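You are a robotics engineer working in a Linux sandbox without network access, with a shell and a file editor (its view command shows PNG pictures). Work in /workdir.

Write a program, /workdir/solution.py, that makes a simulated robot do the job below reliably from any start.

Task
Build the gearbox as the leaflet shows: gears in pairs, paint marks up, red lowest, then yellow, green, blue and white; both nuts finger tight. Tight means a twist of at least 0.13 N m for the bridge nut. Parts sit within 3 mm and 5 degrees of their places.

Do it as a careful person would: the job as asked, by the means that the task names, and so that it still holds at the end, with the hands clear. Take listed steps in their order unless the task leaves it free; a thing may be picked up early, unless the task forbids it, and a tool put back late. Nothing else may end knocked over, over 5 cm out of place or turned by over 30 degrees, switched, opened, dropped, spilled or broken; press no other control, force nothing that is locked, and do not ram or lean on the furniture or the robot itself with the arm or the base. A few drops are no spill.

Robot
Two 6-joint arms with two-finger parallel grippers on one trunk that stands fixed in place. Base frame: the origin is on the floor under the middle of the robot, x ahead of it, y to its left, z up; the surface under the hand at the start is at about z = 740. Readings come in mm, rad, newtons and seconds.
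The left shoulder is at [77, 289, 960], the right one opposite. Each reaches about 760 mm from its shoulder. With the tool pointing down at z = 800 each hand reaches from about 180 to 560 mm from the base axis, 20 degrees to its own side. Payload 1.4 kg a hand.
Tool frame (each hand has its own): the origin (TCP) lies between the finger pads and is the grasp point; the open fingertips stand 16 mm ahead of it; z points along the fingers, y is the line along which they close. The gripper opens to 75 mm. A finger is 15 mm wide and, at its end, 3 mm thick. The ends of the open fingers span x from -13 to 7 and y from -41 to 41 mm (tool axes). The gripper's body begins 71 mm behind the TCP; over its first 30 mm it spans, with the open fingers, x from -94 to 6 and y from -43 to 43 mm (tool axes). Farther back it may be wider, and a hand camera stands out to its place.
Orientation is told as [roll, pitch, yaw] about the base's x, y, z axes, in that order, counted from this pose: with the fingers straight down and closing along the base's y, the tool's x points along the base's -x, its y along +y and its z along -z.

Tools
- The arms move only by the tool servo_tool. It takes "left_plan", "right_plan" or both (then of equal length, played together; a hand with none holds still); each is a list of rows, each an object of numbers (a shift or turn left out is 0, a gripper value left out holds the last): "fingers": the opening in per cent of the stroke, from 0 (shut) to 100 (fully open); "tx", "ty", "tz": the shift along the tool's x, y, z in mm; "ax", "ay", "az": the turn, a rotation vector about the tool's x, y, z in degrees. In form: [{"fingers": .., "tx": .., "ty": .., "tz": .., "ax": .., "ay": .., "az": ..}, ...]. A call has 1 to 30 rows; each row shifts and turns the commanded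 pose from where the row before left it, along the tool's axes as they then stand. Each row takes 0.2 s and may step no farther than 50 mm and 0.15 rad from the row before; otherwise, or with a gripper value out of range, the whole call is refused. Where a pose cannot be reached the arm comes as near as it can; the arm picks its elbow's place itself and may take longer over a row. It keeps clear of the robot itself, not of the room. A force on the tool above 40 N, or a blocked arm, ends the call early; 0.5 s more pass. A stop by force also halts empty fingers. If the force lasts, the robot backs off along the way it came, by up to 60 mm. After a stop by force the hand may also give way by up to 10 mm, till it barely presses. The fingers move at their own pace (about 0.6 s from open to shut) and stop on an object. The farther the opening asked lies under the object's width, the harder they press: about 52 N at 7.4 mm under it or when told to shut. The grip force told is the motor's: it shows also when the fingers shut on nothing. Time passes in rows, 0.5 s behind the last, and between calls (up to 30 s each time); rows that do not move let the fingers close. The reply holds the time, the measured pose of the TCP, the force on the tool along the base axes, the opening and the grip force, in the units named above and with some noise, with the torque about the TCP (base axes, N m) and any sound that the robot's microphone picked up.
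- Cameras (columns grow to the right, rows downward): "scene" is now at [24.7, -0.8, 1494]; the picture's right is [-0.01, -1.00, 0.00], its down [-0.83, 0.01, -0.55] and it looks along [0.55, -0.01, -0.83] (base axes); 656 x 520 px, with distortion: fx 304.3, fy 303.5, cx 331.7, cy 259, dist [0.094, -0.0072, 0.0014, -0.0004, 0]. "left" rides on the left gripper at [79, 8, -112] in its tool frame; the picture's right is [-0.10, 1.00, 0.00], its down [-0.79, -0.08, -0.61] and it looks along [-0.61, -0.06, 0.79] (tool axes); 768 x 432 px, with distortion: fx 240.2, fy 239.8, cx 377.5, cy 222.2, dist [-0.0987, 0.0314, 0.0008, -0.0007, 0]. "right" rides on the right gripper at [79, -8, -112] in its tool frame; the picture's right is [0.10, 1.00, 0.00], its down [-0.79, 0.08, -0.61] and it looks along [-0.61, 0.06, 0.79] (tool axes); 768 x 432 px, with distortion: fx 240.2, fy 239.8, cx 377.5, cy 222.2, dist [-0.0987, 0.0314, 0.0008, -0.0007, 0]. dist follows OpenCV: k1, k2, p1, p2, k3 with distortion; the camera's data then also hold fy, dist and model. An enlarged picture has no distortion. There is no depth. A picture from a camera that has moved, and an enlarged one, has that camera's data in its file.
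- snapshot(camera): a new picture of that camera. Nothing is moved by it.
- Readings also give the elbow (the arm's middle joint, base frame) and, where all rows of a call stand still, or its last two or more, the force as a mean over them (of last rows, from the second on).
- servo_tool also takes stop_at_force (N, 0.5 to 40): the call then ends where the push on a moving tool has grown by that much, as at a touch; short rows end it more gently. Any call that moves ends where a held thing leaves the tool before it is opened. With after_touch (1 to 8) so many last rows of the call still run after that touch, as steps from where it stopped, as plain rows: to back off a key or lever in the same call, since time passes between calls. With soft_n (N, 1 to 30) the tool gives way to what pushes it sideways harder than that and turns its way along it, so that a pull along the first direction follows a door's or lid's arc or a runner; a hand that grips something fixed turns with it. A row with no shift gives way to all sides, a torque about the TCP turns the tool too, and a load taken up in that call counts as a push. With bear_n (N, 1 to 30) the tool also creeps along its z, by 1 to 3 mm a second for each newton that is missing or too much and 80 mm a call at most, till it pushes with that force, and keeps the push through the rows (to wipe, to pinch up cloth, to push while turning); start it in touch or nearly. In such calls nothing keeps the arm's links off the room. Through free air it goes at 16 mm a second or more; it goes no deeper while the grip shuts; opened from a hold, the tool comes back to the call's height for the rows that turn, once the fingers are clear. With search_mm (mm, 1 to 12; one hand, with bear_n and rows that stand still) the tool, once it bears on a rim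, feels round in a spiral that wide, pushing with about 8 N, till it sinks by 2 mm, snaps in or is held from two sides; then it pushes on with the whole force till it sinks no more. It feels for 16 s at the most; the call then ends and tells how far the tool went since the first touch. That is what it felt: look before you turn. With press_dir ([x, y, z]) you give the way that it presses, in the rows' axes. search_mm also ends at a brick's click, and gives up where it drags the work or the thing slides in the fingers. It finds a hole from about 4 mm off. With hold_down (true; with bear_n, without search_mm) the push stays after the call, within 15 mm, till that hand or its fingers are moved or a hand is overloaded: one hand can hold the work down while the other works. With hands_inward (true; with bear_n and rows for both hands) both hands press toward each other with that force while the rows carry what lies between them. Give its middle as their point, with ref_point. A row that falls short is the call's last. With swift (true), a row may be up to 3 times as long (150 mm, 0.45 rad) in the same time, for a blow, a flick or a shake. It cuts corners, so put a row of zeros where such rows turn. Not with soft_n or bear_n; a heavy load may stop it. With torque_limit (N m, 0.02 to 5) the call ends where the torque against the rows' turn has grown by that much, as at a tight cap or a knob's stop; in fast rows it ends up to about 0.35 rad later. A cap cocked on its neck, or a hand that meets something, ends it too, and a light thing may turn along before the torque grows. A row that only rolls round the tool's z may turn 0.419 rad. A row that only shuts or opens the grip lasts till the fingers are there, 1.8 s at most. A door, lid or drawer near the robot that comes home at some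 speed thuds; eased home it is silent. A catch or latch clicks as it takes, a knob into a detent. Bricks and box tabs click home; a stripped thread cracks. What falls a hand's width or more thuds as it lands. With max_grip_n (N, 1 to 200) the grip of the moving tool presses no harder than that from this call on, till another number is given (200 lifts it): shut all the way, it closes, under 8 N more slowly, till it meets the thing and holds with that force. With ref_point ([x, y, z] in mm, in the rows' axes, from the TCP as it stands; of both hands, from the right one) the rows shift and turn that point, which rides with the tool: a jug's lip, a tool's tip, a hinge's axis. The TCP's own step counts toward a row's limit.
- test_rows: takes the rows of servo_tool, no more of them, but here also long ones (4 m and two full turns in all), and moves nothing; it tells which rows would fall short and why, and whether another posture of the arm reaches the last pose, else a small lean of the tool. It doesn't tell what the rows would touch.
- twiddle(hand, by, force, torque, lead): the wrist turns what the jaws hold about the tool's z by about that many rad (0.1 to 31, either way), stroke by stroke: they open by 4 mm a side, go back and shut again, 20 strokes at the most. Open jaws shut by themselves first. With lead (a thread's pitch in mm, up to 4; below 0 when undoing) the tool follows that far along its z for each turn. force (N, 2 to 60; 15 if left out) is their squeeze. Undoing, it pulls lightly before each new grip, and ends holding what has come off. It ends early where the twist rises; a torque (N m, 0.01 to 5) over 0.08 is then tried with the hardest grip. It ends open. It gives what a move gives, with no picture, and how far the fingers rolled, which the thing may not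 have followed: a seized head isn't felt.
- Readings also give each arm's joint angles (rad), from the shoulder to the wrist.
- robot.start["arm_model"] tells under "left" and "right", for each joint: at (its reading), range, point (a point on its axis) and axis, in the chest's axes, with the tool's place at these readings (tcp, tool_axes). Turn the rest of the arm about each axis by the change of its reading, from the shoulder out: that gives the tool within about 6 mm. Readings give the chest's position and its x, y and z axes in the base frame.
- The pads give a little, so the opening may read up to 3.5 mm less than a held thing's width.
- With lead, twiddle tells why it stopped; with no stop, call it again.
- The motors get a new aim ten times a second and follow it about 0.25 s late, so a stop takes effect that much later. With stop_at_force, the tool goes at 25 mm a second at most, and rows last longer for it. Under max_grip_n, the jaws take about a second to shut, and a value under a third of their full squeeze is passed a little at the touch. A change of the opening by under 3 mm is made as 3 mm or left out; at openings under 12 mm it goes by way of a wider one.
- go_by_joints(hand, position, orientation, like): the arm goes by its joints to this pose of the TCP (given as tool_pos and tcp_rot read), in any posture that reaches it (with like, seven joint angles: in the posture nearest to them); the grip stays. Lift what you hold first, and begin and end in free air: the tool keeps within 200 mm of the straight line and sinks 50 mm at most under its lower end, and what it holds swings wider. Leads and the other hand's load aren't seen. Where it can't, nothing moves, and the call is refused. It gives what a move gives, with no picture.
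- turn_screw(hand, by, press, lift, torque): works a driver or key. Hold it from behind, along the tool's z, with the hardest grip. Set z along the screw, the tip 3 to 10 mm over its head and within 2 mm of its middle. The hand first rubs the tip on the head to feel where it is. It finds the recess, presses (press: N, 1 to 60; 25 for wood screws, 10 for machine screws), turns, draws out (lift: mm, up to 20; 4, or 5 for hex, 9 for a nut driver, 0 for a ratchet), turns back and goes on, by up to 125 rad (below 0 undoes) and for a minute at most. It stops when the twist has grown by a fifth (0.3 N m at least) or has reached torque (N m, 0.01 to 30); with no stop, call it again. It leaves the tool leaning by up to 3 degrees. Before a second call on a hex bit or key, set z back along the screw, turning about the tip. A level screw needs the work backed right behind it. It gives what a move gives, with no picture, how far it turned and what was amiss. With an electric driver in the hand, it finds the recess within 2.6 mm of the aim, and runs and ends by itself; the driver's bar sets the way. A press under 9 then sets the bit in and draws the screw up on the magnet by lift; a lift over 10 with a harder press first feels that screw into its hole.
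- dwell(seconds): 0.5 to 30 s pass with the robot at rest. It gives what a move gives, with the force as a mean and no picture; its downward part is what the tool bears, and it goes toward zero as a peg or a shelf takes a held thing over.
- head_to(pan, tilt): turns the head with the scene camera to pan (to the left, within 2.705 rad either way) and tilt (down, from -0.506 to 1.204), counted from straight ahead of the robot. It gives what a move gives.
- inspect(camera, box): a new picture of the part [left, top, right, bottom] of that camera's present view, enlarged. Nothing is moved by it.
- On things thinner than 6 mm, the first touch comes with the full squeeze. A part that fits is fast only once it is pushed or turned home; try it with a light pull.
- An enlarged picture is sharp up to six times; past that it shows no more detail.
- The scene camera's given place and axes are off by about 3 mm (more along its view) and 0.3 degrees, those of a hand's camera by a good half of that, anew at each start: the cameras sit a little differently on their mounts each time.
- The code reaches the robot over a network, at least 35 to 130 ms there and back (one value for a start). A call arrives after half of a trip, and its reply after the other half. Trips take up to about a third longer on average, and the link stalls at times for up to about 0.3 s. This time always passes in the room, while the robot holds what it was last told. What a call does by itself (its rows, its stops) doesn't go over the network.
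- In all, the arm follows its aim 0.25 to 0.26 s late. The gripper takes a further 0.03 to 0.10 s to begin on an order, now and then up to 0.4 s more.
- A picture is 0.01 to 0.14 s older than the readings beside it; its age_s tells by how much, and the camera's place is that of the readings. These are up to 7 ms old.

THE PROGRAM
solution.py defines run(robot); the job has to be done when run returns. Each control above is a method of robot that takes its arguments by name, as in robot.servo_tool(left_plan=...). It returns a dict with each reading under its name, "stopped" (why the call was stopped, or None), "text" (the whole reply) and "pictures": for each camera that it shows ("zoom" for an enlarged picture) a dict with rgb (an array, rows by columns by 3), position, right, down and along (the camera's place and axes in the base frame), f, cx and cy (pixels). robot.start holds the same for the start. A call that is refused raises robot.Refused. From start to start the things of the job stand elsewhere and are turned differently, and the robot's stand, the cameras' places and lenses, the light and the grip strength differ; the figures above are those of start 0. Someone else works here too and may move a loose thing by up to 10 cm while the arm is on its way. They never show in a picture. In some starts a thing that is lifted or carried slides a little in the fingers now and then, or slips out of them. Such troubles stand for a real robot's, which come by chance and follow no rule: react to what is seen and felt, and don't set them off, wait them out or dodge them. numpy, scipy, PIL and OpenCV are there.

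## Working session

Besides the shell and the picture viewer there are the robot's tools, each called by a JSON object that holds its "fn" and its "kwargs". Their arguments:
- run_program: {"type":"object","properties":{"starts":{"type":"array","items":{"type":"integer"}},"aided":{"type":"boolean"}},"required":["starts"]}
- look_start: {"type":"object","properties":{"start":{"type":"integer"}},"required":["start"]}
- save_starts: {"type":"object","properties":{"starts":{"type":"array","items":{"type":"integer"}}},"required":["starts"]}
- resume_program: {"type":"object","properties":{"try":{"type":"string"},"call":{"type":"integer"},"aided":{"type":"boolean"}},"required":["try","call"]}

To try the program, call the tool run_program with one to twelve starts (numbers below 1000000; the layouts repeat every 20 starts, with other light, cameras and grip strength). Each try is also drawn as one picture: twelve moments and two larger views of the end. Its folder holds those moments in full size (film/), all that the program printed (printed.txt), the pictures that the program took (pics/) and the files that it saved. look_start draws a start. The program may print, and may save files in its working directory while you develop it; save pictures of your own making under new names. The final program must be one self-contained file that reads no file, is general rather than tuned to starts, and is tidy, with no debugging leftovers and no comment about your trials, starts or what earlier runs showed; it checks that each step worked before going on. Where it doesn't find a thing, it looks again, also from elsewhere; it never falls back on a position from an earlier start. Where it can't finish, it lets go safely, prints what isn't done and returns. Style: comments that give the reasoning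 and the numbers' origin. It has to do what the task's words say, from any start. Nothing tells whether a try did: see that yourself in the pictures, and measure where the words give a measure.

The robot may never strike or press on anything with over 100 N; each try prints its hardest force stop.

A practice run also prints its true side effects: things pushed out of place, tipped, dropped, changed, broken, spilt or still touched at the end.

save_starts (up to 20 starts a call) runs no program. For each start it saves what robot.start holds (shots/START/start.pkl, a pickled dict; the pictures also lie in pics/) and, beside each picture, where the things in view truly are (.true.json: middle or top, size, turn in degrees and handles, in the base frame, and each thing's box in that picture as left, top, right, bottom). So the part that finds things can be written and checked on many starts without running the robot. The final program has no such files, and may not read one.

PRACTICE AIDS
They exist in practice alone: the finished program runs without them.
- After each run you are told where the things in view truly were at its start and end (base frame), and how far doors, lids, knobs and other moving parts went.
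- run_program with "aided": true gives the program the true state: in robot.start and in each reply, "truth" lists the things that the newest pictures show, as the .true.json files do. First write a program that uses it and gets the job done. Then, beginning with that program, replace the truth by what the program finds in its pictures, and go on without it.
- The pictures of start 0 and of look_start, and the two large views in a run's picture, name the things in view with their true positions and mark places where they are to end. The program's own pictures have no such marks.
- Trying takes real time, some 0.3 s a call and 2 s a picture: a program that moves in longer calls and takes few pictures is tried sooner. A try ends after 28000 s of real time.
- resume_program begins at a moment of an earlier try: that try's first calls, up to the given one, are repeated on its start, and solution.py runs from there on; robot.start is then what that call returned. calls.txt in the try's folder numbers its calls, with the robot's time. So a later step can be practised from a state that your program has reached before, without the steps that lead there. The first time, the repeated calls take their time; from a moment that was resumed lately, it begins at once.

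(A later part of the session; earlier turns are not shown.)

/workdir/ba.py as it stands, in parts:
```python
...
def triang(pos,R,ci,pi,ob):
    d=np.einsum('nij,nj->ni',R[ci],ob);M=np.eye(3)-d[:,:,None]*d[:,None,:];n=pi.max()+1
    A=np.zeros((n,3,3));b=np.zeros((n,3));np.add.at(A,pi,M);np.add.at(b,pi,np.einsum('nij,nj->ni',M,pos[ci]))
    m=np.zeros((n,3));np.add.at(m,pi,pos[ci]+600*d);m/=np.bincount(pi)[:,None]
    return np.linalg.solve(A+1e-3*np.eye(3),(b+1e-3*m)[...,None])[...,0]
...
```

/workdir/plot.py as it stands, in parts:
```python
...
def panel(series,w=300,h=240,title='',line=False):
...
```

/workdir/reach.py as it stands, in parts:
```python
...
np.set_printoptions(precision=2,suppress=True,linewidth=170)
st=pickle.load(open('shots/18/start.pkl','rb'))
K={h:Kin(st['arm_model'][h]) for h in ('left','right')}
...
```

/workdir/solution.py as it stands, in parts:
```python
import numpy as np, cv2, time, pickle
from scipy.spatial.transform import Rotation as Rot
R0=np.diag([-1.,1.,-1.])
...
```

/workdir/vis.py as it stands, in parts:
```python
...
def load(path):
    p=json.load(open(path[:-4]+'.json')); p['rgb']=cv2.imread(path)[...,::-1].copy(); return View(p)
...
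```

View /workdir/pics/m.png

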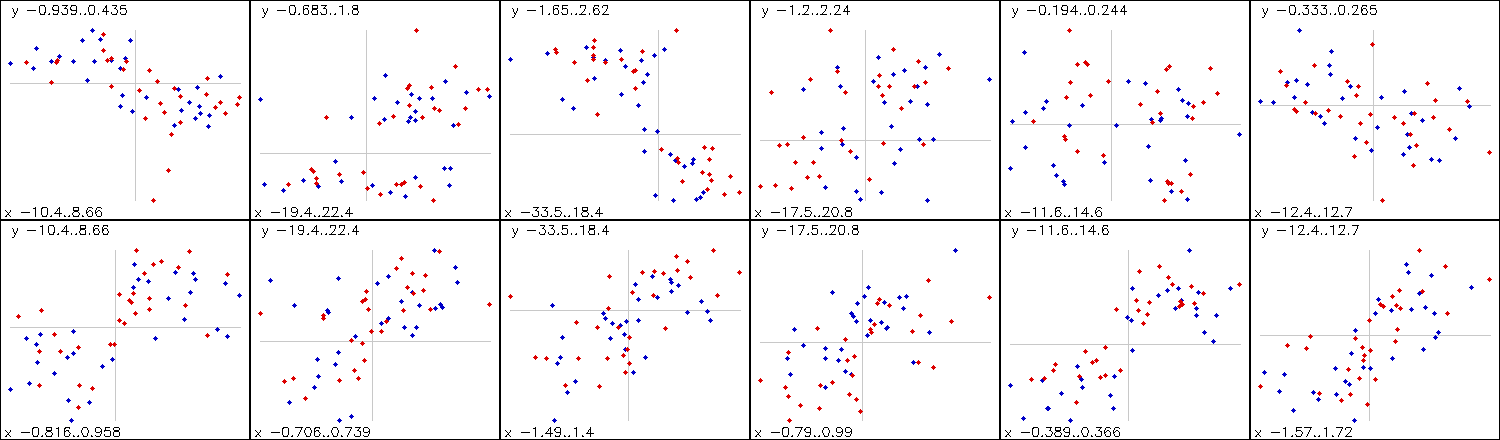

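```bash
mkdir -p /workdir/src; cd /workdir; cat > src/10_geometry.py <<'EOF'
import cv2
import numpy as np
import scipy.sparse as sparse
from scipy.spatial.transform import Rotation

# ------------------------------------------------------------------------------------------------
# Geometry.  Lengths are in mm, angles in rad, everything in the base frame unless said otherwise.
# ------------------------------------------------------------------------------------------------
UP = np.array([0.0, 0.0, 1.0])
TOOL_DOWN = np.diag([-1.0, 1.0, -1.0])      # the pose from which roll, pitch and yaw are counted


class Trouble(Exception):
    """A step did not work; the text says what is amiss."""


def vec(*values):
    return np.array(values, float)


def norm(v):
    return float(np.linalg.norm(v))


def unit(v):
    return v / np.linalg.norm(v, axis=-1, keepdims=True)


def wrap(angle, period=2 * np.pi):
    return (angle + period / 2) % period - period / 2


def turn(rotvec):
    return cv2.Rodrigues(np.asarray(rotvec, float))[0]


def turn_of(matrix):
    return Rotation.from_matrix(matrix).as_rotvec()


def squared_up(matrix):
    """The rotation nearest to a matrix whose entries were rounded."""
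    u, _, vt = np.linalg.svd(matrix)
    return u @ vt


def cross_matrix(v):
    return np.cross(np.eye(3), v[..., None, :])


def tool_axes(yaw, lean):
    """Tool axes with a level closing line, the fingers leaning forward from straight down."""
    return turn(yaw * UP) @ turn(vec(0, -lean, 0)) @ TOOL_DOWN


def swing(a, b):
    """The shortest rotation that takes the unit vector a to b."""
    axis = np.cross(a, b)
    return turn(axis / max(norm(axis), 1e-12) * np.arctan2(norm(axis), a @ b))


def heading(angle):
    """Level unit vectors at these angles from the base's x."""
    angle = np.asarray(angle, float)
    return np.stack([np.cos(angle), np.sin(angle), np.zeros_like(angle)], -1)


def at_height(point, z):
    return vec(point[0], point[1], z)


class View:
    """A picture with its camera: R's columns are the picture's right, down and along."""

    def __init__(self, picture):
        self.rgb = picture["rgb"]
        self.image = self.rgb.astype(np.float32)
        self.size = vec(self.rgb.shape[1], self.rgb.shape[0])
        self.pos = np.array(picture["position"], float)
        self.R = squared_up(np.array([picture["right"], picture["down"], picture["along"]]).T)
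        self.f = vec(picture["f"], picture.get("fy", picture["f"]))
        self.centre = vec(picture["cx"], picture["cy"])
        self.dist = picture.get("dist")

    def distort(self, xy):
        if self.dist is None:
            return xy
        k1, k2, p1, p2, k3 = self.dist
        x, y = xy[..., 0], xy[..., 1]
        r2 = x * x + y * y
        gain = 1 + r2 * (k1 + r2 * (k2 + r2 * k3))
        return np.stack([x * gain + 2 * p1 * x * y + p2 * (r2 + 2 * x * x),
                         y * gain + p1 * (r2 + 2 * y * y) + 2 * p2 * x * y], -1)

    def project(self, points):
        local = (np.asarray(points, float) - self.pos) @ self.R
        # The clip keeps points beside or behind the camera out of the picture.
        xy = np.clip(local[..., :2] / np.maximum(local[..., 2:], 1e-3), -2.5, 2.5)
        return self.distort(xy) * self.f + self.centre

    def bearings(self, pixels):
        """Unit rays through these pixels, in the camera's axes."""
        goal = (np.asarray(pixels, float) - self.centre) / self.f
        xy = goal.copy()
        for _ in range(0 if self.dist is None else 30):
            xy += 0.8 * (goal - self.distort(xy))
        return unit(np.concatenate([xy, np.ones_like(xy[..., :1])], -1))

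    def on_plane(self, pixels, z):
        rays = self.bearings(pixels) @ self.R.T
        return self.pos + rays * ((z - self.pos[2]) / rays[..., 2:])

    def inside(self, pixels, margin=1.0):
        return np.all((pixels >= margin) & (pixels <= self.size - 1 - margin), -1)

    def sample(self, pixels):
        flat = np.asarray(pixels, np.float32).reshape(-1, 2)
        grid = np.resize(flat, (len(flat) // 1024 + 1, 1024, 2))     # remap wants short rows
        colours = cv2.remap(self.image, grid, None, cv2.INTER_LINEAR,
                            borderMode=cv2.BORDER_REPLICATE)
        return colours.reshape(-1, 3)[:len(flat)].reshape(*np.shape(pixels)[:-1], 3)

    def colours(self, points):
        return self.sample(self.project(points))

EOF
cat > src/20_kinematics.py <<'EOF'

# ------------------------------------------------------------------------------------------------
# The arm's kinematics, and how its true pose differs from what the motors tell.
# ------------------------------------------------------------------------------------------------
class Chain:
    """The six moving joints of one arm, from robot.start["arm_model"]."""

    def __init__(self, model, chest):
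        self.moving = [i for i, (low, high) in enumerate(model["range"]) if high > low]
        self.q0 = np.array(model["at"])[self.moving]
        self.limits = np.array(model["range"])[self.moving]
        self.points = np.array(model["point"])[self.moving] + chest
        self.axes = unit(np.array(model["axis"])[self.moving])
        self.tcp = np.array(model["tcp"]) + chest
        self.R = squared_up(np.array(model["tool_axes"]).T)

    def frames(self, q):
        """The tool's position and axes, and a point and the axis of each joint."""
        R, t, points, axes = np.eye(3), np.zeros(3), [], []
        for point, axis, angle in zip(self.points, self.axes, q - self.q0):
            points.append(R @ point + t)
            axes.append(R @ axis)
            step = turn(axis * angle)
            t, R = t + R @ (point - step @ point), R @ step
        return R @ self.tcp + t, R @ self.R, np.array(points), np.array(axes)

    def pose(self, q):
        return self.frames(q)[:2]

    def jacobian(self, q, point=None):
        """Shift of the TCP (or of a point that rides with it) and turn, per rad of each joint."""
        tcp, _, points, axes = self.frames(q)
        return np.vstack([np.cross(axes, (tcp if point is None else point) - points).T, axes.T])

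    def solve(self, p, R, q):
        """Joint angles for a pose by damped least squares, and by how much they miss it."""
        weight = np.repeat([1.0, 200.0], 3)      # a turn counts by what it moves the wrist
        for _ in range(60):
            now, axes = self.pose(q)
            miss = weight * np.r_[p - now, turn_of(R @ axes.T)]
            if norm(miss) < 0.005:
                break
            J = weight[:, None] * self.jacobian(q)
            step = np.linalg.solve(J.T @ J + 25 * np.eye(6), J.T @ miss)
            q = np.clip(q + step * min(1, 0.3 / np.abs(step).max()), *self.limits.T)
        return q, norm(miss)

    def gravity(self, q, load=0.0):
        """The torque (N m) of the links' weight, and of a load (kg) at the TCP, on each joint."""
        tcp, _, points, axes = self.frames(q)
        # Rough masses of upper arm, forearm, the two wrist links and the gripper of a light arm.
        masses = [(1, 1.3, (points[1] + points[2]) / 2), (2, 1.0, (points[2] + points[3]) / 2),
                  (3, 0.45, points[4]), (4, 0.4, points[5]), (5, 0.7, (points[5] + tcp) / 2),
                  (5, load, tcp)]
        torque = np.zeros(6)
        for last, mass, centre in masses:
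            lever = np.cross(centre - points[:last + 1], -UP)
            torque[:last + 1] += 9.81e-3 * mass * np.sum(axes[:last + 1] * lever, 1)
        return torque

EOF
cat > src/30_calibration.py <<'EOF'

# ------------------------------------------------------------------------------------------------
# Self-calibration: the hand cameras see the same corners of the room from many postures, and a
# bundle adjustment finds the joint offsets and camera mounts that make all pictures agree.
# ------------------------------------------------------------------------------------------------
def match_corners(views, masks):
    """SIFT corners followed over the pictures: picture index, track index and bearing of each."""
    sift = cv2.SIFT_create(contrastThreshold=0.015)
    bearings, looks = [], []
    for view, mask in zip(views, masks):
        keys, look = sift.detectAndCompute(cv2.cvtColor(view.rgb, cv2.COLOR_RGB2GRAY), mask)
        # SIFT doubles the picture first, which shifts its corners by a quarter pixel.
        bearings.append(view.bearings(np.array([key.pt for key in keys]) - 0.25))
        looks.append(np.sqrt(look / look.sum(1, keepdims=True)))
    first = np.cumsum([0] + [len(b) for b in bearings])
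    links = []
    for i in range(len(views)):
        for j in range(i):
            alike = looks[i] @ looks[j].T
            a, b = np.arange(len(alike)), alike.argmax(1)
            mutual, best = alike.argmax(0)[b] == a, alike[a, b]
            alike[a, b] = -1
            clear = mutual & (1 - best < 0.75 ** 2 * (1 - alike.max(1)))     # Lowe's ratio test
            a, b = a[clear], b[clear]
            if len(a) < 20:
                continue
            x, y = bearings[i][a], bearings[j][b]
            _, fits = cv2.findEssentialMat(x[:, :2] / x[:, 2:], y[:, :2] / y[:, 2:], np.eye(3),
                                           cv2.USAC_MAGSAC, 0.999, 1 / views[i].f[0])
            if fits is not None and fits.sum() >= 20:
                links.append(np.c_[first[i] + a, first[j] + b][fits[:, 0] > 0])
    if not links:
        raise Trouble("the hand cameras show nothing to calibrate on")
    links = np.vstack(links)
    graph = sparse.coo_matrix((np.ones(len(links)), links.T), shape=(first[-1],) * 2)
    track = connected_components(graph, directed=False)[1]
    picture = np.repeat(np.arange(len(views)), np.diff(first))
    length = np.bincount(track)
    pictures_in = np.bincount(np.unique(np.c_[track, picture], axis=0)[:, 0])
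    keep = ((length >= 3) & (length == pictures_in))[track]
    return picture[keep], np.unique(track[keep], return_inverse=True)[1], np.vstack(bearings)[keep]


def summed(index, values, count):
    total = np.zeros((count,) + values.shape[1:])
    np.add.at(total, index, values)
    return total


def triangulate(positions, rays, track):
    """The point nearest to each track's rays; rays that hardly cross give one 0.6 m away."""
    count = track.max() + 1
    across = np.eye(3) - rays[:, :, None] * rays[:, None, :]
    A = summed(track, across + 3e-4 * np.eye(3), count)
    b = summed(track, np.einsum("nij,nj->ni", across, positions) + 3e-4 * (positions + 600 * rays),
               count)
    return np.linalg.solve(A, b[..., None])[..., 0]


def adjust_bundle(shots, picture, track, bearing):
    """Fits each arm's `errors` to its shots, a list of (arm, posture, view).

    The unknowns are the corners, each picture's own pose, and the arms' errors; each pose is tied
    to what its arm's model gives.  Returns the median miss of a corner in pixels.
    """
    arms = list(dict.fromkeys(arm for arm, _, _ in shots))
    n, m, count, size = len(shots), len(arms), track.max() + 1, len(ERROR_SPREAD)
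    focal = shots[0][2].f[0]
    pos, R = map(np.array, zip(*[arm.camera_pose(posture) for arm, posture, _ in shots]))
    corners = None
    for scale in [20] * 5 + [5] * 5 + [2] * 3 + [0] + [2] * 4 + [0.5] * 12:    # px; 0: start anew
        rays = np.einsum("nij,nj->ni", R[picture], bearing)
        if corners is None or not scale:
            corners = triangulate(pos[picture], rays, track)
        if not scale:
            continue
        reach = corners[track] - pos[picture]
        length = np.linalg.norm(reach, axis=1)
        way = reach / length[:, None]
        miss = focal * (way - rays)
        weight = 1 / (scale ** 2 + np.sum(miss ** 2, 1))        # Cauchy: outliers count little
        Jx = focal * (np.eye(3) - way[:, :, None] * way[:, None, :]) / length[:, None, None]
        Jc = np.concatenate([-Jx, focal * cross_matrix(rays)], 2)
        JxT, JcT = (weight[:, None, None] * J.transpose(0, 2, 1) for J in (Jx, Jc))
        depth = np.bincount(track, length) / np.bincount(track)
        Hx = summed(track, JxT @ Jx, count) + np.eye(3) * (4 / (scale * depth) ** 2)[:, None, None]
        gx = summed(track, np.einsum("nij,nj->ni", JxT, miss), count).ravel()
        rows, cols = np.broadcast_arrays(6 * picture[:, None, None] + np.arange(6)[:, None],
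                                         3 * track[:, None, None] + np.arange(3))
        W = sparse.csr_matrix(((JcT @ Jx).ravel(), (rows.ravel(), cols.ravel())),
                              shape=(6 * n, 3 * count))
        Hx_inv = sparse.bsr_matrix((np.linalg.inv(Hx), np.arange(count), np.arange(count + 1)))

        # Normal equations with the corners eliminated, then the ties and the priors on top.
        H, g = np.zeros((6 * n + size * m,) * 2), np.zeros(6 * n + size * m)
        H[:6 * n, :6 * n] = (sparse.block_diag(list(summed(picture, JcT @ Jc, n)))
                             - W @ Hx_inv @ W.T).toarray()
        g[:6 * n] = (summed(picture, np.einsum("nij,nj->ni", JcT, miss), n).ravel()
                     - W @ (Hx_inv @ gx))
        for i, (arm, posture, _) in enumerate(shots):
            model_pos, model_R = arm.camera_pose(posture)
            by_joint = arm.chain.jacobian(posture.q, model_pos)
            spread = by_joint * JOINT_SCATTER @ (by_joint * JOINT_SCATTER).T
            tie = np.linalg.inv(spread + np.diag(np.repeat([0.2, 3e-4], 3) ** 2))
            J = np.hstack([np.eye(6), -arm.error_effects(posture)])
            index = np.r_[6 * i + np.arange(6), 6 * n + size * arms.index(arm) + np.arange(size)]
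            H[np.ix_(index, index)] += J.T @ tie @ J
            g[index] += J.T @ tie @ np.r_[pos[i] - model_pos, turn_of(R[i] @ model_R.T)]
        prior = np.tile(ERROR_SPREAD, m) ** -2.0
        H[6 * n:, 6 * n:] += np.diag(prior)
        g[6 * n:] += prior * np.concatenate([arm.errors for arm in arms])

        step = -np.linalg.solve(H, g)
        moves = step[:6 * n].reshape(n, 6)
        shift = -(Hx_inv @ (gx + W.T @ step[:6 * n])).reshape(-1, 3)
        corners += shift * np.minimum(1, 0.3 * depth / (np.linalg.norm(shift, axis=1) + 1e-9))[:, None]
        pos, R = pos + moves[:, :3], Rotation.from_rotvec(moves[:, 3:]).as_matrix() @ R
        for arm, change in zip(arms, step[6 * n:].reshape(m, size)):
            arm.errors = arm.errors + change
    adjust_bundle.dev = (pos, R, corners, np.sqrt(np.diag(np.linalg.inv(H)))[6 * n:].reshape(m, size))  # DEV
    return float(np.median(np.linalg.norm(miss, axis=1)))

EOF
sed -i 's/^from scipy.spatial.transform import Rotation/from scipy.sparse.csgraph import connected_components\nfrom scipy.spatial.transform import Rotation/' src/10_geometry.py
cat > src/25_arm.py <<'EOF'

# An arm's errors, with how large each may be before any picture is taken: six joint offsets (the
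# tool is told to be off by 2 to 6 degrees), the camera's shift and turn on its mount (told: 1.7 mm
# and 0.17 degrees), and the give of joints 2 to 5 under their load, in rad per N m.
ERROR_SPREAD = np.r_[np.radians([3, 2, 2, 3, 3, 4]), [1.7] * 3, [0.003] * 3, 5e-4, 5e-4, 3e-3, 3e-3]
# The first joint carries no weight, so its link trails the motor by its play, 0.15 degrees each way.
PLAY = np.radians(0.15)
# What the model leaves unexplained in each joint from one posture to the next.
JOINT_SCATTER = np.radians([0.06, 0.04, 0.04, 0.05, 0.07, 0.07])


class Posture:
    """Motor angles, where the first link lies in its play, and the load (kg) in the hand."""

    def __init__(self, q, slack=0.0, load=0.0):
        self.q, self.slack, self.load = q, slack, load


class ArmModel:
    """Turns motor angles into the true pose of the tool and of its camera, and back."""

    def __init__(self, name, start):
        self.name = name
        self.chain = Chain(start["arm_model"][name], np.round(start["chest position"]))
        self.errors = np.zeros(len(ERROR_SPREAD))
        self.lens = View(start["pictures"][name])
        p, R = self.chain.tcp, self.chain.R
        self.mount = R.T @ (self.lens.pos - p), R.T @ self.lens.R

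    def deviation(self, posture):
        """Link angles minus motor angles."""
        give = np.r_[0, self.errors[12:], 0] * self.chain.gravity(posture.q, posture.load)
        return self.errors[:6] + give + np.r_[posture.slack, np.zeros(5)]

    def tool_pose(self, posture):
        return self.chain.pose(posture.q + self.deviation(posture))

    def true_mount(self):
        return self.mount[0] + self.errors[6:9], turn(self.errors[9:12]) @ self.mount[1]

    def camera_pose(self, posture):
        (p, R), (shift, axes) = self.tool_pose(posture), self.true_mount()
        return p + R @ shift, R @ axes

    def error_effects(self, posture):
        """How each of the errors shifts and turns the camera."""
        q = posture.q + self.deviation(posture)
        by_joint = self.chain.jacobian(q, self.camera_pose(posture)[0])
        by_load = by_joint * self.chain.gravity(posture.q, posture.load)
        return np.hstack([by_joint, np.kron(np.eye(2), self.chain.pose(q)[1]), by_load[:, 1:5]])

    def motor_angles(self, view, near):
        """The motor angles behind a picture: its camera data are finer than the joint readings."""
        R = view.R @ self.mount[1].T
        return self.chain.solve(view.pos - R @ self.mount[0], R, near)[0]

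    def hand_mask(self):
        """White where a picture of this hand's camera is free of the hand itself."""
        mask = np.full(self.lens.rgb.shape[:2], 255, np.uint8)
        width, height = self.lens.size
        # The fingertips lie just above the picture's middle; the open hand widens below them.
        outline = np.array([[0.37, 0.38], [0.63, 0.38], [0.77, 0.68], [0.72, 1], [0.28, 1], [0.23, 0.68]])
        cv2.fillPoly(mask, [np.int32(outline * [width, height])], 0)
        return mask

EOF
cat > build.py <<'EOF'
import sys,glob
def lib(upto=99):
    return ''.join(open(f).read() for f in sorted(glob.glob('/workdir/src/*.py')) if int(f.split('/')[-1][:2])<=upto)
if __name__=='__main__':
    open('/workdir/lib.py','w').write(lib())
    if len(sys.argv)>1: open('/workdir/solution.py','w').write(lib()+'\n'+open('/workdir/dev.py').read()+'\n'+open(sys.argv[1]).read())
EOF
python3 build.py; cat > t3.py <<'EOF'
from lib import *
import pickle,time
np.set_printoptions(precision=2,suppress=True,linewidth=170)
log=pickle.load(open('runs/005_start18/log.pkl','rb'));st=log[0][1];ent=log[1:]
def make():
    A={h:ArmModel(h,st) for h in ('left','right')};shots=[];prev={h:A[h].chain.q0 for h in A}
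    for en in ent:
        h=en[0];v=View(en[2]['pictures'][h]);q=A[h].motor_angles(v,np.array(en[1][h+'_joint angles'])[A[h].chain.moving])
        shots.append((A[h],Posture(q,-PLAY*np.sign(q[0]-prev[h][0])),v));prev[h]=q
    return A,shots
def cal(idx):
    A,shots=make();s=[shots[i] for i in idx];t=time.time()
    m=match_corners([x[2] for x in s],[x[0].hand_mask() for x in s]);t1=time.time()
    e=adjust_bundle(s,*m);print(len(idx),'obs',len(m[0]),'miss %.2f'%e,'t %.1f %.1f'%(t1-t,time.time()-t1))
    for k,h in enumerate(A):
        x=A[h].errors;print('  ',h,np.degrees(x[:6]),x[6:9],np.degrees(x[9:]));x=adjust_bundle.dev[3][k];print('     sd',np.degrees(x[:6]),x[6:9],np.degrees(x[9:]))
    return A,shots
A,shots=cal(range(60));pos,R=adjust_bundle.dev[:2]
pickle.dump((pos,R,{h:A[h].errors for h in A}),open('cal18.pkl','wb'))
def ev(shots):
    d=np.array([np.r_[a.camera_pose(p)[0]-pp,np.degrees(turn_of(a.camera_pose(p)[1]@RR.T))] for (a,p,_),pp,RR in zip(shots,pos,R)])
    for s in (slice(0,30),slice(30,60)): print('   vs full: mean',d[s].mean(0),'sd',d[s].std(0))
ev(shots)
ev(cal(range(0,60,3))[1])
ev(cal(list(range(0,10))+list(range(30,40)))[1])
ev(cal(list(range(10,18))+list(range(40,48)))[1])
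EOF
python3 t3.py
```

```text
60 obs 12930 miss 0.18 t 39.8 4.4
   left [-2.05  0.57 -0.1   1.47 -0.92 -3.71] [-1.77  0.32 -0.95] [ 0.14 -0.15 -0.    0.03  0.03  0.39  0.42]
     sd [0.05 0.11 0.17 0.1  0.04 0.17] [0.26 0.41 0.49] [0.04 0.04 0.17 0.01 0.02 0.06 0.13]
   right [ 2.03  0.65 -0.25 -2.77 -0.03 -3.93] [-2.41  1.77 -2.59] [ 0.16  0.17 -0.04  0.03 -0.01  0.18  0.3 ]
     sd [0.06 0.13 0.15 0.08 0.05 0.17] [0.27 0.41 0.44] [0.04 0.04 0.17 0.01 0.02 0.06 0.14]
   vs full: mean [ 0.05  0.    0.02 -0.    0.01 -0.  ] sd [0.23 0.2  0.23 0.07 0.06 0.05]
   vs full: mean [ 0.04 -0.01 -0.01  0.   -0.01  0.  ] sd [0.16 0.16 0.12 0.06 0.04 0.05]
20 obs 2081 miss 0.17 t 7.5 1.2
   left [-2.15  0.76  0.85  0.56 -0.93 -3.77] [-0.36  0.53 -1.77] [ 0.18 -0.19 -0.01  0.01  0.01  0.19 -0.01]
     sd [0.15 0.29 0.5  0.42 0.1  0.2 ] [0.66 0.66 1.18] [0.08 0.09 0.17 0.02 0.03 0.12 0.16]
   right [ 2.    1.05 -0.27 -3.18  0.05 -4.04] [-1.14  1.32 -1.04] [ 0.11  0.17 -0.03  0.02  0.    0.15  0.1 ]
     sd [0.14 0.33 0.46 0.38 0.12 0.2 ] [0.76 0.76 1.1 ] [0.09 0.08 0.17 0.02 0.03 0.1  0.16]
   vs full: mean [-0.89  1.07 -3.53 -0.08 -0.08  0.04] sd [1.02 0.69 0.44 0.09 0.09 0.06]
   vs full: mean [ 0.71 -0.49 -3.67 -0.02 -0.07  0.07] sd [0.58 0.39 0.31 0.05 0.05 0.05]
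20 obs 962 miss 0.14 t 5.9 1.1
   left [-1.99  0.72 -0.14  1.55 -1.08 -3.74] [-0.97  0.22 -0.97] [ 0.06 -0.19  0.    0.01  0.01  0.26  0.13]
     sd [0.17 0.35 0.41 0.29 0.12 0.23] [0.68 0.72 1.25] [0.09 0.1  0.17 0.02 0.03 0.13 0.16]
   right [ 2.01  0.77 -0.39 -2.64  0.08 -3.96] [-1.48  1.25 -2.79] [ 0.03  0.16 -0.03  0.03 -0.    0.01  0.14]
     sd [0.2  0.39 0.37 0.23 0.13 0.21] [1.06 0.97 1.13] [0.11 0.11 0.17 0.02 0.03 0.11 0.16]
   vs full: mean [-0.37 -0.24 -0.01 -0.1  -0.03 -0.1 ] sd [0.37 0.37 0.32 0.08 0.09 0.05]
   vs full: mean [-0.3  -0.81  0.02 -0.01  0.02  0.01] sd [0.38 0.32 0.29 0.07 0.09 0.05]
16 obs 389 miss 0.12 t 3.5 0.9
   left [-1.62  1.21 -0.61  1.74 -0.95 -3.99] [ 0.01 -0.29 -0.51] [ 0.11 -0.04  0.01  0.01  0.    0.07  0.02]
     sd [0.48 0.71 0.8  0.63 0.15 0.4 ] [1.53 1.51 1.57] [0.14 0.16 0.17 0.03 0.03 0.16 0.17]
   right [ 1.61 -0.07  0.41 -2.26 -0.06 -3.67] [-0.68  0.48 -0.61] [-0.04 -0.03 -0.02  0.    0.    0.12  0.01]
     sd [0.45 0.69 0.7  0.37 0.23 0.4 ] [1.46 1.45 1.46] [0.15 0.15 0.17 0.03 0.03 0.15 0.17]
   vs full: mean [ 0.31 -1.79 -0.63  0.05  0.07 -0.71] sd [1.27 0.96 0.55 0.09 0.14 0.06]
   vs full: mean [-4.01 -4.53 -0.31  0.17  0.16 -0.63] sd [1.25 1.3  1.12 0.12 0.14 0.06]
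```

```bash
cd /workdir; cat > dev.py <<'EOF'
import pickle, time, os
def save(name,obj): pickle.dump(obj,open(name+'.pkl','wb'))
EOF
cat > e1.py <<'EOF'
def run(robot):
    print('read workdir', os.path.exists('/workdir/cal18.pkl'), os.getcwd())
    out={}
    for h,sg in (('left',1),('right',-1)):
        A=ArmModel(h,robot.start);C=A.chain
        def getq(r):
            q=np.array(r[h+'_joint angles'])[C.moving]
            p=np.array(r[h+'_tool_pos']);R=Rotation.from_euler('xyz',r[h+'_tcp_rot']).as_matrix()@TOOL_DOWN
            p0,R0=C.pose(q);J=C.jacobian(q)
            Aa=np.vstack([J[:3]/0.05,J[3:]/6e-4,np.eye(6)/6e-4]);b=np.r_[(p-p0)/0.05,turn_of(R@R0.T)/6e-4,np.zeros(6)]
            return q+np.linalg.lstsq(Aa,b,rcond=None)[0]
        p=vec(440,sg*60,1000);R=tool_axes(-sg*0.55,0.5)
        q0,e=C.solve(p,R,vec(0.5,.8,1,1,1.57,0));print(q0,e)
        r=robot.go_by_joints(hand=h,position=list(p),orientation=list(Rotation.from_matrix(R@TOOL_DOWN).as_euler('xyz')))
        print(r['text'][:200] if h=='left' else '')
        cur=[p,R];L=[]
        def send(qs,tag):
            rows=[]
            for q in qs:
                p,R=C.pose(q);t=cur[1].T@(p-cur[0]);a=np.degrees(turn_of(cur[1].T@R));cur[:]=p,R
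                rows.append(dict(zip(('tx','ty','tz','ax','ay','az'),map(float,np.r_[t,a]))))
            r=robot.servo_tool(**{h+'_plan':rows})
            L.append((tag,qs[-1].copy(),getq(r),r[h+'_ft_force'],r[h+'_torque']))
        send([q0],'init')
        q=q0.copy();d=vec(1,1,1,1,1,1)*0.003
        for s,n in ((1,10),(-1,20),(1,15)):
            for i in range(n):
                q=q+s*d;send([q],'stair')
        rng=np.random.default_rng(0)
        for amp,n,rep in ((0.025,8,1),(0.025,14,1),(0.025,8,2),(0.04,14,1),(0.015,10,1)):
            for k in range(6):
                q=q0+rng.normal(size=6)*0.01
                send([q+amp*(-1)**i*(1-i/n) for i in range(n) for _ in range(rep)]+[q],'deg%s_%s_%s'%(amp,n,rep))
        out[h]=L
        robot.go_by_joints(hand=h,position=[270,sg*450,990],orientation=[0,0,0])
    save('e1',out)
EOF
python3 build.py e1.py
```

```text
(no output)
```

{"fn": "run_program", "kwargs": {"starts": [18]}}

```text
start 18: the program crashed; ended at 98 s after 66 calls; force stops 0; side effects: none; picture: runs/006_start18/film.png
truly, at the start (base frame, mm): thin gear shaft middle [590.0, 225.0, 829.0], turned -90.0 degrees; small thrust collar middle [360.0, 65.0, 756.0], turned -90.0 degrees; red marked bright gear middle [495.0, 240.0, 761.0], turned -90.0 degrees; yellow marked bright gear middle [375.0, 150.0, 761.0], turned -90.0 degrees; green marked bright gear middle [585.0, 150.0, 761.0], turned -90.0 degrees; blue marked bright gear middle [485.0, 160.0, 761.0], turned -90.0 degrees; white marked bright gear middle [390.0, 250.0, 761.0], turned -90.0 degrees; small shaft sleeve middle [355.0, 0.0, 758.0], turned -90.0 degrees; thick gear shaft middle [590.0, -295.0, 829.0], turned -90.0 degrees; large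 thrust collar middle [360.0, -125.0, 756.0], turned -90.0 degrees; red marked dark gear middle [375.0, -225.0, 761.0], turned -90.0 degrees; yellow marked dark gear middle [510.0, -355.0, 761.0], turned -90.0 degrees; green marked dark gear middle [490.0, -235.0, 761.0], turned -90.0 degrees; blue marked dark gear middle [395.0, -345.0, 761.0], turned -90.0 degrees; white marked dark gear middle [587.0, -210.0, 761.0], turned -90.0 degrees; large shaft sleeve middle [355.0, -60.0, 758.0], turned -90.0 degrees
truly, at the end (base frame, mm): thin gear shaft middle [590.0, 225.0, 829.0], turned -90.0 degrees; small thrust collar middle [360.0, 65.0, 756.0], turned -90.0 degrees; red marked bright gear middle [495.0, 240.0, 761.0], turned -90.0 degrees; yellow marked bright gear middle [375.0, 150.0, 761.0], turned -90.0 degrees; green marked bright gear middle [585.0, 150.0, 761.0], turned -90.0 degrees; blue marked bright gear middle [485.0, 160.0, 761.0], turned -90.0 degrees; white marked bright gear middle [390.0, 250.0, 761.0], turned -90.0 degrees; small shaft sleeve middle [355.0, 0.0, 758.0], turned -90.0 degrees; thick gear shaft middle [590.0, -295.0, 829.0], turned -90.0 degrees; large thrust collar middle [360.0, -125.0, 756.0], turned -90.0 degrees; red marked dark gear middle [375.0, -225.0, 761.0], turned -90.0 degrees; yellow marked dark gear middle [510.0, -355.0, 761.0], turned -90.0 degrees; green marked dark gear middle [490.0, -235.0, 761.0], turned -90.0 degrees; blue marked dark gear middle [395.0, -345.0, 761.0], turned -90.0 degrees; white marked dark gear middle [587.0, -210.0, 761.0], turned -90.0 degrees; large shaft sleeve middle [355.0, -60.0, 758.0], turned -90.0 degrees
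read workdir True /workdir/runs/006_start18
[0.56455192 0.39793719 1.29925116 0.94451625 1.57780461 0.01281693] 0.00016499489245264874
clock: 1.5
left_tool_pos: [436.7, 61.8, 1001.6]
left_tcp_rot: [-0.002, -0.497, -0.557]
left_ft_force: [-6.5, 3.8, -3.9]
left_torque: [0.04, 0.06, -0.02]
left_finger_gap: 75.0
left_gripper_force: 0.1
l
Traceback (most recent call last):
  File "solution.py", line 410, in run
    send([q+amp*(-1)**i*(1-i/n) for i in range(n) for _ in range(rep)]+[q],'deg%s_%s_%s'%(amp,n,rep))
    ~~~~^^^^^^^^^^^^^^^^^^^^^^^^^^^^^^^^^^^^^^^^^^^^^^^^^^^^^^^^^^^^^^^^^^^^^^^^^^^^^^^^^^^^^^^^^^^^^
  File "solution.py", line 399, in send
    r=robot.servo_tool(**{h+'_plan':rows})
Refused: row 2 steps farther than a row can; nothing moved
```

```bash
cd /workdir; cat > t4.py <<'EOF'
import pickle,numpy as np,glob
from plot import *
np.set_printoptions(precision=1,suppress=True,linewidth=170)
o=pickle.load(open(sorted(glob.glob('runs/*/e1.pkl'))[-1],'rb'))
P=[]
for h,L in o.items():
    s=[l for l in L if l[0] in('stair','init')];c=np.array([l[1] for l in s]);q=np.array([l[2] for l in s])
    P+=[panel([(1e3*(c[:,j]-c[0,j]),1e3*(q[:,j]-c[0,j]))],250,250,line=True) for j in range(6)]
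    for t in dict.fromkeys(l[0] for l in L if l[0][0]=='d'):
        d=1e3*np.array([l[1]-l[2] for l in L if l[0]==t]);print(h,t,d.mean(0),d.std(0))
grid(P,6)
EOF
python3 t4.py
```

```text
Traceback (most recent call last):
  File "/workdir/t4.py", line 4, in <module>
    o=pickle.load(open(sorted(glob.glob('runs/*/e1.pkl'))[-1],'rb'))
                       ~~~~~~~~~~~~~~~~~~~~~~~~~~~~~~~~~~^^^^
IndexError: list index out of range
```

View /workdir/pics/m.png

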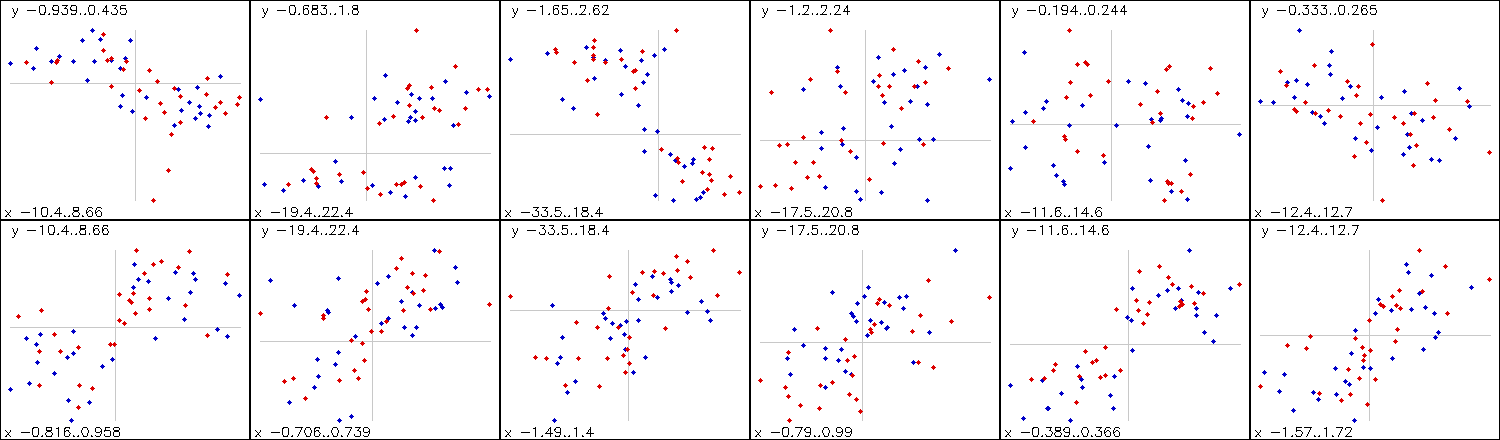

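```bash
cd /workdir; sed -i 's/(0.04,14,1),//; s/^        print(r\[.text.\].*//' e1.py; python3 build.py e1.py
```

```text
(no output)
```

{"fn": "run_program", "kwargs": {"starts": [18]}}

```text
start 18: the program ran to its end; ended at 231 s after 144 calls; force stops 0; side effects: none; picture: runs/007_start18/film.png
truly, at the start (base frame, mm): thin gear shaft middle [590.0, 225.0, 829.0], turned -90.0 degrees; small thrust collar middle [360.0, 65.0, 756.0], turned -90.0 degrees; red marked bright gear middle [495.0, 240.0, 761.0], turned -90.0 degrees; yellow marked bright gear middle [375.0, 150.0, 761.0], turned -90.0 degrees; green marked bright gear middle [585.0, 150.0, 761.0], turned -90.0 degrees; blue marked bright gear middle [485.0, 160.0, 761.0], turned -90.0 degrees; white marked bright gear middle [390.0, 250.0, 761.0], turned -90.0 degrees; small shaft sleeve middle [355.0, 0.0, 758.0], turned -90.0 degrees; thick gear shaft middle [590.0, -295.0, 829.0], turned -90.0 degrees; large thrust collar middle [360.0, -125.0, 756.0], turned -90.0 degrees; red marked dark gear middle [375.0, -225.0, 761.0], turned -90.0 degrees; yellow marked dark gear middle [510.0, -355.0, 761.0], turned -90.0 degrees; green marked dark gear middle [490.0, -235.0, 761.0], turned -90.0 degrees; blue marked dark gear middle [395.0, -345.0, 761.0], turned -90.0 degrees; white marked dark gear middle [587.0, -210.0, 761.0], turned -90.0 degrees; large shaft sleeve middle [355.0, -60.0, 758.0], turned -90.0 degrees
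truly, at the end (base frame, mm): thin gear shaft middle [590.0, 225.0, 829.0], turned -90.0 degrees; small thrust collar middle [360.0, 65.0, 756.0], turned -90.0 degrees; red marked bright gear middle [495.0, 240.0, 761.0], turned -90.0 degrees; yellow marked bright gear middle [375.0, 150.0, 761.0], turned -90.0 degrees; green marked bright gear middle [585.0, 150.0, 761.0], turned -90.0 degrees; blue marked bright gear middle [485.0, 160.0, 761.0], turned -90.0 degrees; white marked bright gear middle [390.0, 250.0, 761.0], turned -90.0 degrees; small shaft sleeve middle [355.0, 0.0, 758.0], turned -90.0 degrees; thick gear shaft middle [590.0, -295.0, 829.0], turned -90.0 degrees; large thrust collar middle [360.0, -125.0, 756.0], turned -90.0 degrees; red marked dark gear middle [375.0, -225.0, 761.0], turned -90.0 degrees; yellow marked dark gear middle [510.0, -355.0, 761.0], turned -90.0 degrees; green marked dark gear middle [490.0, -235.0, 761.0], turned -90.0 degrees; blue marked dark gear middle [395.0, -345.0, 761.0], turned -90.0 degrees; white marked dark gear middle [587.0, -210.0, 761.0], turned -90.0 degrees; large shaft sleeve middle [355.0, -60.0, 758.0], turned -90.0 degrees
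read workdir True /workdir/runs/007_start18
[0.56455192 0.39793719 1.29925116 0.94451625 1.57780461 0.01281693] 0.00016499489245264874
[0.56472341 0.39757146 1.2998968  0.94419177 1.57782275 0.01281688] 0.00016601558841711442
```

```bash
cd /workdir; python3 t4.py
```

```text
left deg0.025_8_1 [-0.5 -1.2 -0.8 -2.1 -0.6 -0.3] [1.4 3.3 6.6 2.4 1.5 3. ]
left deg0.025_14_1 [-1.3  0.3 -2.2 -1.6 -0.7 -0.6] [1.5 2.5 1.8 2.7 1.4 1.3]
left deg0.025_8_2 [-1.  -1.3 -0.2 -0.2 -0.8 -1.9] [1.4 2.6 3.3 2.  1.8 1.1]
left deg0.015_10_1 [-2.5 -2.7  0.7  0.9 -2.3 -1.5] [1.6 5.  2.5 1.2 1.4 2. ]
right deg0.025_8_1 [-0.6 -2.3 -1.3 -1.  -0.9  0.1] [1.9 2.4 3.1 3.  0.9 1.6]
right deg0.025_14_1 [-0.4 -3.1  1.6 -1.1 -1.7 -0.7] [1.2 2.8 3.9 2.1 1.3 1.7]
right deg0.025_8_2 [-1.2 -2.  -0.  -0.8 -2.3 -0.6] [0.9 3.2 3.5 3.4 0.5 2.1]
right deg0.015_10_1 [-1.7 -5.   3.7 -2.5 -2.2 -0.1] [1.2 2.7 3.3 3.  0.9 1.6]
```

View /workdir/pics/m.png

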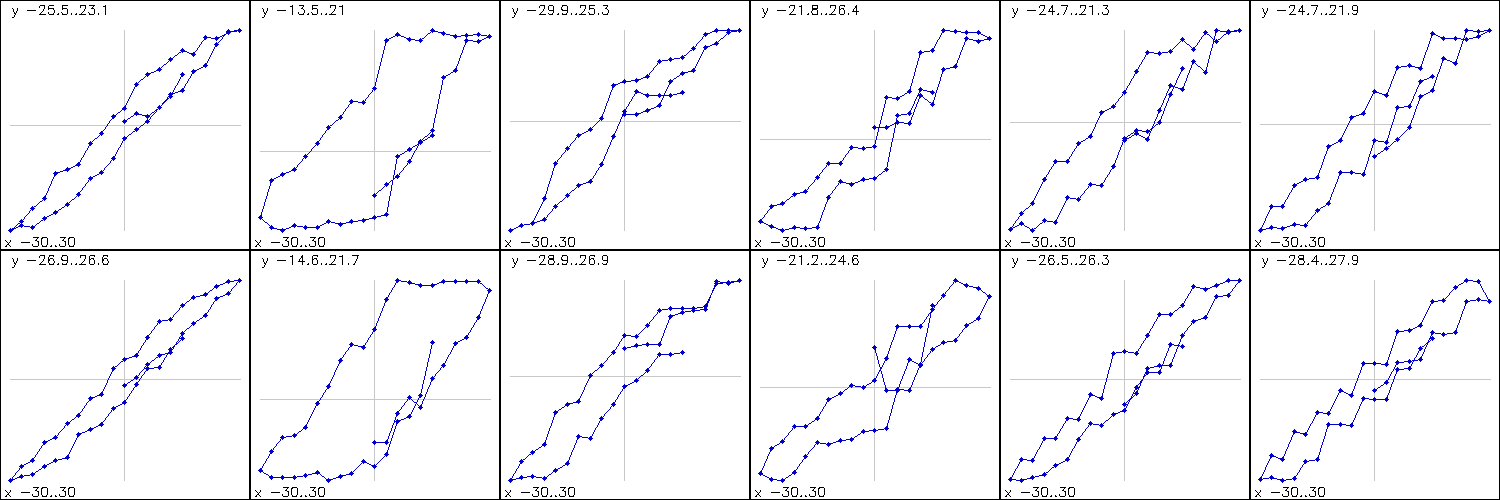

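```bash
cd /workdir; cat > t5.py <<'EOF'
from lib import *
import pickle,glob
np.set_printoptions(precision=1,suppress=True,linewidth=170)
st=pickle.load(open('shots/18/start.pkl','rb'))
o=pickle.load(open(sorted(glob.glob('runs/*/e1.pkl'))[-1],'rb'))
h='left';L=o[h];C=ArmModel(h,st).chain
for l in L[:46:1]:
    if l is L[0] or 8<[id(x) for x in L].index(id(l))<34:
        print(1e3*(l[1][0]-L[0][1][0]).round(3),'lag',1e3*(l[1]-l[2]),'cart',C.pose(l[1])[0]-C.pose(l[2])[0],np.degrees(turn_of(C.pose(l[1])[1]@C.pose(l[2])[1].T)),'F',np.array(l[3]))
for t in dict.fromkeys(l[0] for l in L if l[0][0]=='d'):
    d=np.array([C.pose(l[1])[0]-C.pose(l[2])[0] for l in L if l[0]==t]);print(h,t,d.mean(0),d.std(0))
EOF
python3 t5.py
```

```text
0.0 lag [-0.8  7.5 -1.8 -2.8  4.   7.5] cart [ 1.5 -0.1 -2.4] [0.1 0.1 0.5] F [-2.   0.8 -0.1]
27.0 lag [4.3 7.9 2.2 3.4 6.2 5.3] cart [-1.5 -0.3 -4.2] [0.6 0.5 0.2] F [ 3.5 -0.8  1.9]
30.0 lag [ 6.9 10.1  4.7  5.5  8.9  8.2] cart [-2.8 -0.4 -6. ] [0.9 0.8 0.2] F [0.6 0.6 0.9]
27.0 lag [4.5 6.8 1.8 1.3 6.  6.5] cart [-1.1 -0.7 -3.5] [0.4 0.4 0.2] F [0.2 0.  0.8]
24.0 lag [ 2.9  4.  -1.3 -1.9  5.3  4.2] cart [ 0.4 -1.  -1.1] [ 0.2 -0.1  0.2] F [-1.9  0.3 -1.1]
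21.0 lag [-0.2  1.  -3.  -5.1  0.3  1.1] cart [ 1.6 -1.   0.8] [-0.2 -0.3  0.1] F [-3.   1.5 -1.2]
18.0 lag [ 0.7 -2.5 -2.1 -8.4  1.1 -1.9] cart [ 2.  -1.4  2.2] [-0.3 -0.7 -0.1] F [-3.6  1.3 -1.7]
15.0 lag [-3.1 -6.  -2.7 -6.6 -4.2 -6.2] cart [ 2.2 -0.3  3.8] [-0.5 -0.7 -0.2] F [-3.5  2.  -2.2]
12.0 lag [-4.  -7.1 -5.2 -8.9 -4.4 -1.1] cart [ 3.1 -0.7  5.2] [-0.8 -0.9  0.1] F [-2.1  0.1 -2.8]
9.0 lag [ -4.5 -10.4  -7.6  -2.6  -7.   -4.8] cart [ 2.2 -0.1  7. ] [-0.8 -0.9 -0.2] F [ 1.  -2.3  0.3]
6.0 lag [ -6.4 -14.2  -6.6  -4.  -10.1  -7.1] cart [2.4 0.2 8.4] [-1.  -1.  -0.3] F [-0.1  0.  -1.6]
3.0 lag [ -6.8 -16.2  -8.3  -7.2  -8.9  -3.8] cart [ 3.4 -0.1 10.1] [-1.3 -1.3 -0. ] F [-0.9 -0.5  0.1]
0.0 lag [ -4.  -10.9 -11.1   1.8  -7.   -7.7] cart [1.8 0.  8.2] [-0.7 -0.9 -0.3] F [ 2.2 -1.5  0.4]
-3.0 lag [ -5.1 -11.5 -12.9  -0.9  -6.6  -5.5] cart [ 2.8 -0.1  9.2] [-0.9 -1.1 -0.2] F [-0.3  0.4 -2.1]
-6.0 lag [ -4.  -14.7  -7.   -4.1  -8.3  -7.6] cart [ 1.9 -0.3  8.9] [-1.  -1.1 -0.4] F [-5.   2.9 -3.7]
-9.0 lag [ -4.6 -14.9  -6.9  -3.1  -5.9  -5.2] cart [1.9 0.3 9. ] [-0.9 -1.1 -0.2] F [ 0.4 -0.8 -0.7]
-12.0 lag [ -2.6 -16.1  -8.2  -6.1  -7.2  -6.7] cart [ 2.1 -1.  10.2] [-1.1 -1.4 -0.4] F [ 0.2 -0.3 -2. ]
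-15.0 lag [ -4.1 -16.5  -7.7  -5.8  -6.1  -2.6] cart [ 2.3 -0.2 10.2] [-1.1 -1.3 -0.1] F [-1.  -0.7 -2.7]
-18.0 lag [ -6.3 -17.1  -6.4  -5.6  -9.1  -5.1] cart [ 2.2  0.5 10.1] [-1.1 -1.3 -0.2] F [-3.6  1.9 -4.6]
-21.0 lag [ -3.2 -17.9   0.1  -7.8  -7.9  -6.6] cart [ 0.9 -0.   8.5] [-0.9 -1.2 -0.4] F [-1.5  0.9 -2.7]
-24.0 lag [ -3.7 -20.1   4.   -8.5  -5.4  -4.8] cart [0.5 0.9 8.2] [-0.8 -1.1 -0.2] F [-2.4 -0.4 -3.4]
-27.0 lag [ -3.6 -22.1   1.7 -10.9  -6.2  -7.8] cart [ 1.2  0.4 10.1] [-1.  -1.5 -0.4] F [ 0.3 -1.3 -1.5]
-30.0 lag [ -4.5 -18.6  -0.1 -10.1  -5.3  -5.3] cart [1.7 0.6 9.2] [-0.9 -1.4 -0.2] F [-1.5 -0.9 -0.5]
-27.0 lag [ -2.6 -13.9   1.8  -6.1  -3.9  -2.9] cart [0.5 0.5 6.1] [-0.6 -0.8 -0.1] F [ 2.5 -1.6  1.6]
-24.0 lag [  0.8 -10.5   4.1  -2.2   0.7   0.3] cart [-0.9  0.2  3.4] [-0.2 -0.4 -0. ] F [ 3.4 -2.9  2.4]
-21.0 lag [ 1.6 -8.2  6.1  0.3  1.6  2.4] cart [-1.7  0.4  1.5] [-0.  -0.1  0.1] F [ 1.8 -0.4  1.1]
left deg0.025_8_1 [ 0.6 -0.2  0.9] [1.1 0.7 1.5]
left deg0.025_14_1 [ 1.  -0.   0.7] [0.5 0.7 1.2]
left deg0.025_8_2 [0.2 0.3 0.6] [0.6 0.5 1.2]
left deg0.015_10_1 [0.  0.9 0.9] [0.5 0.6 1.8]
```

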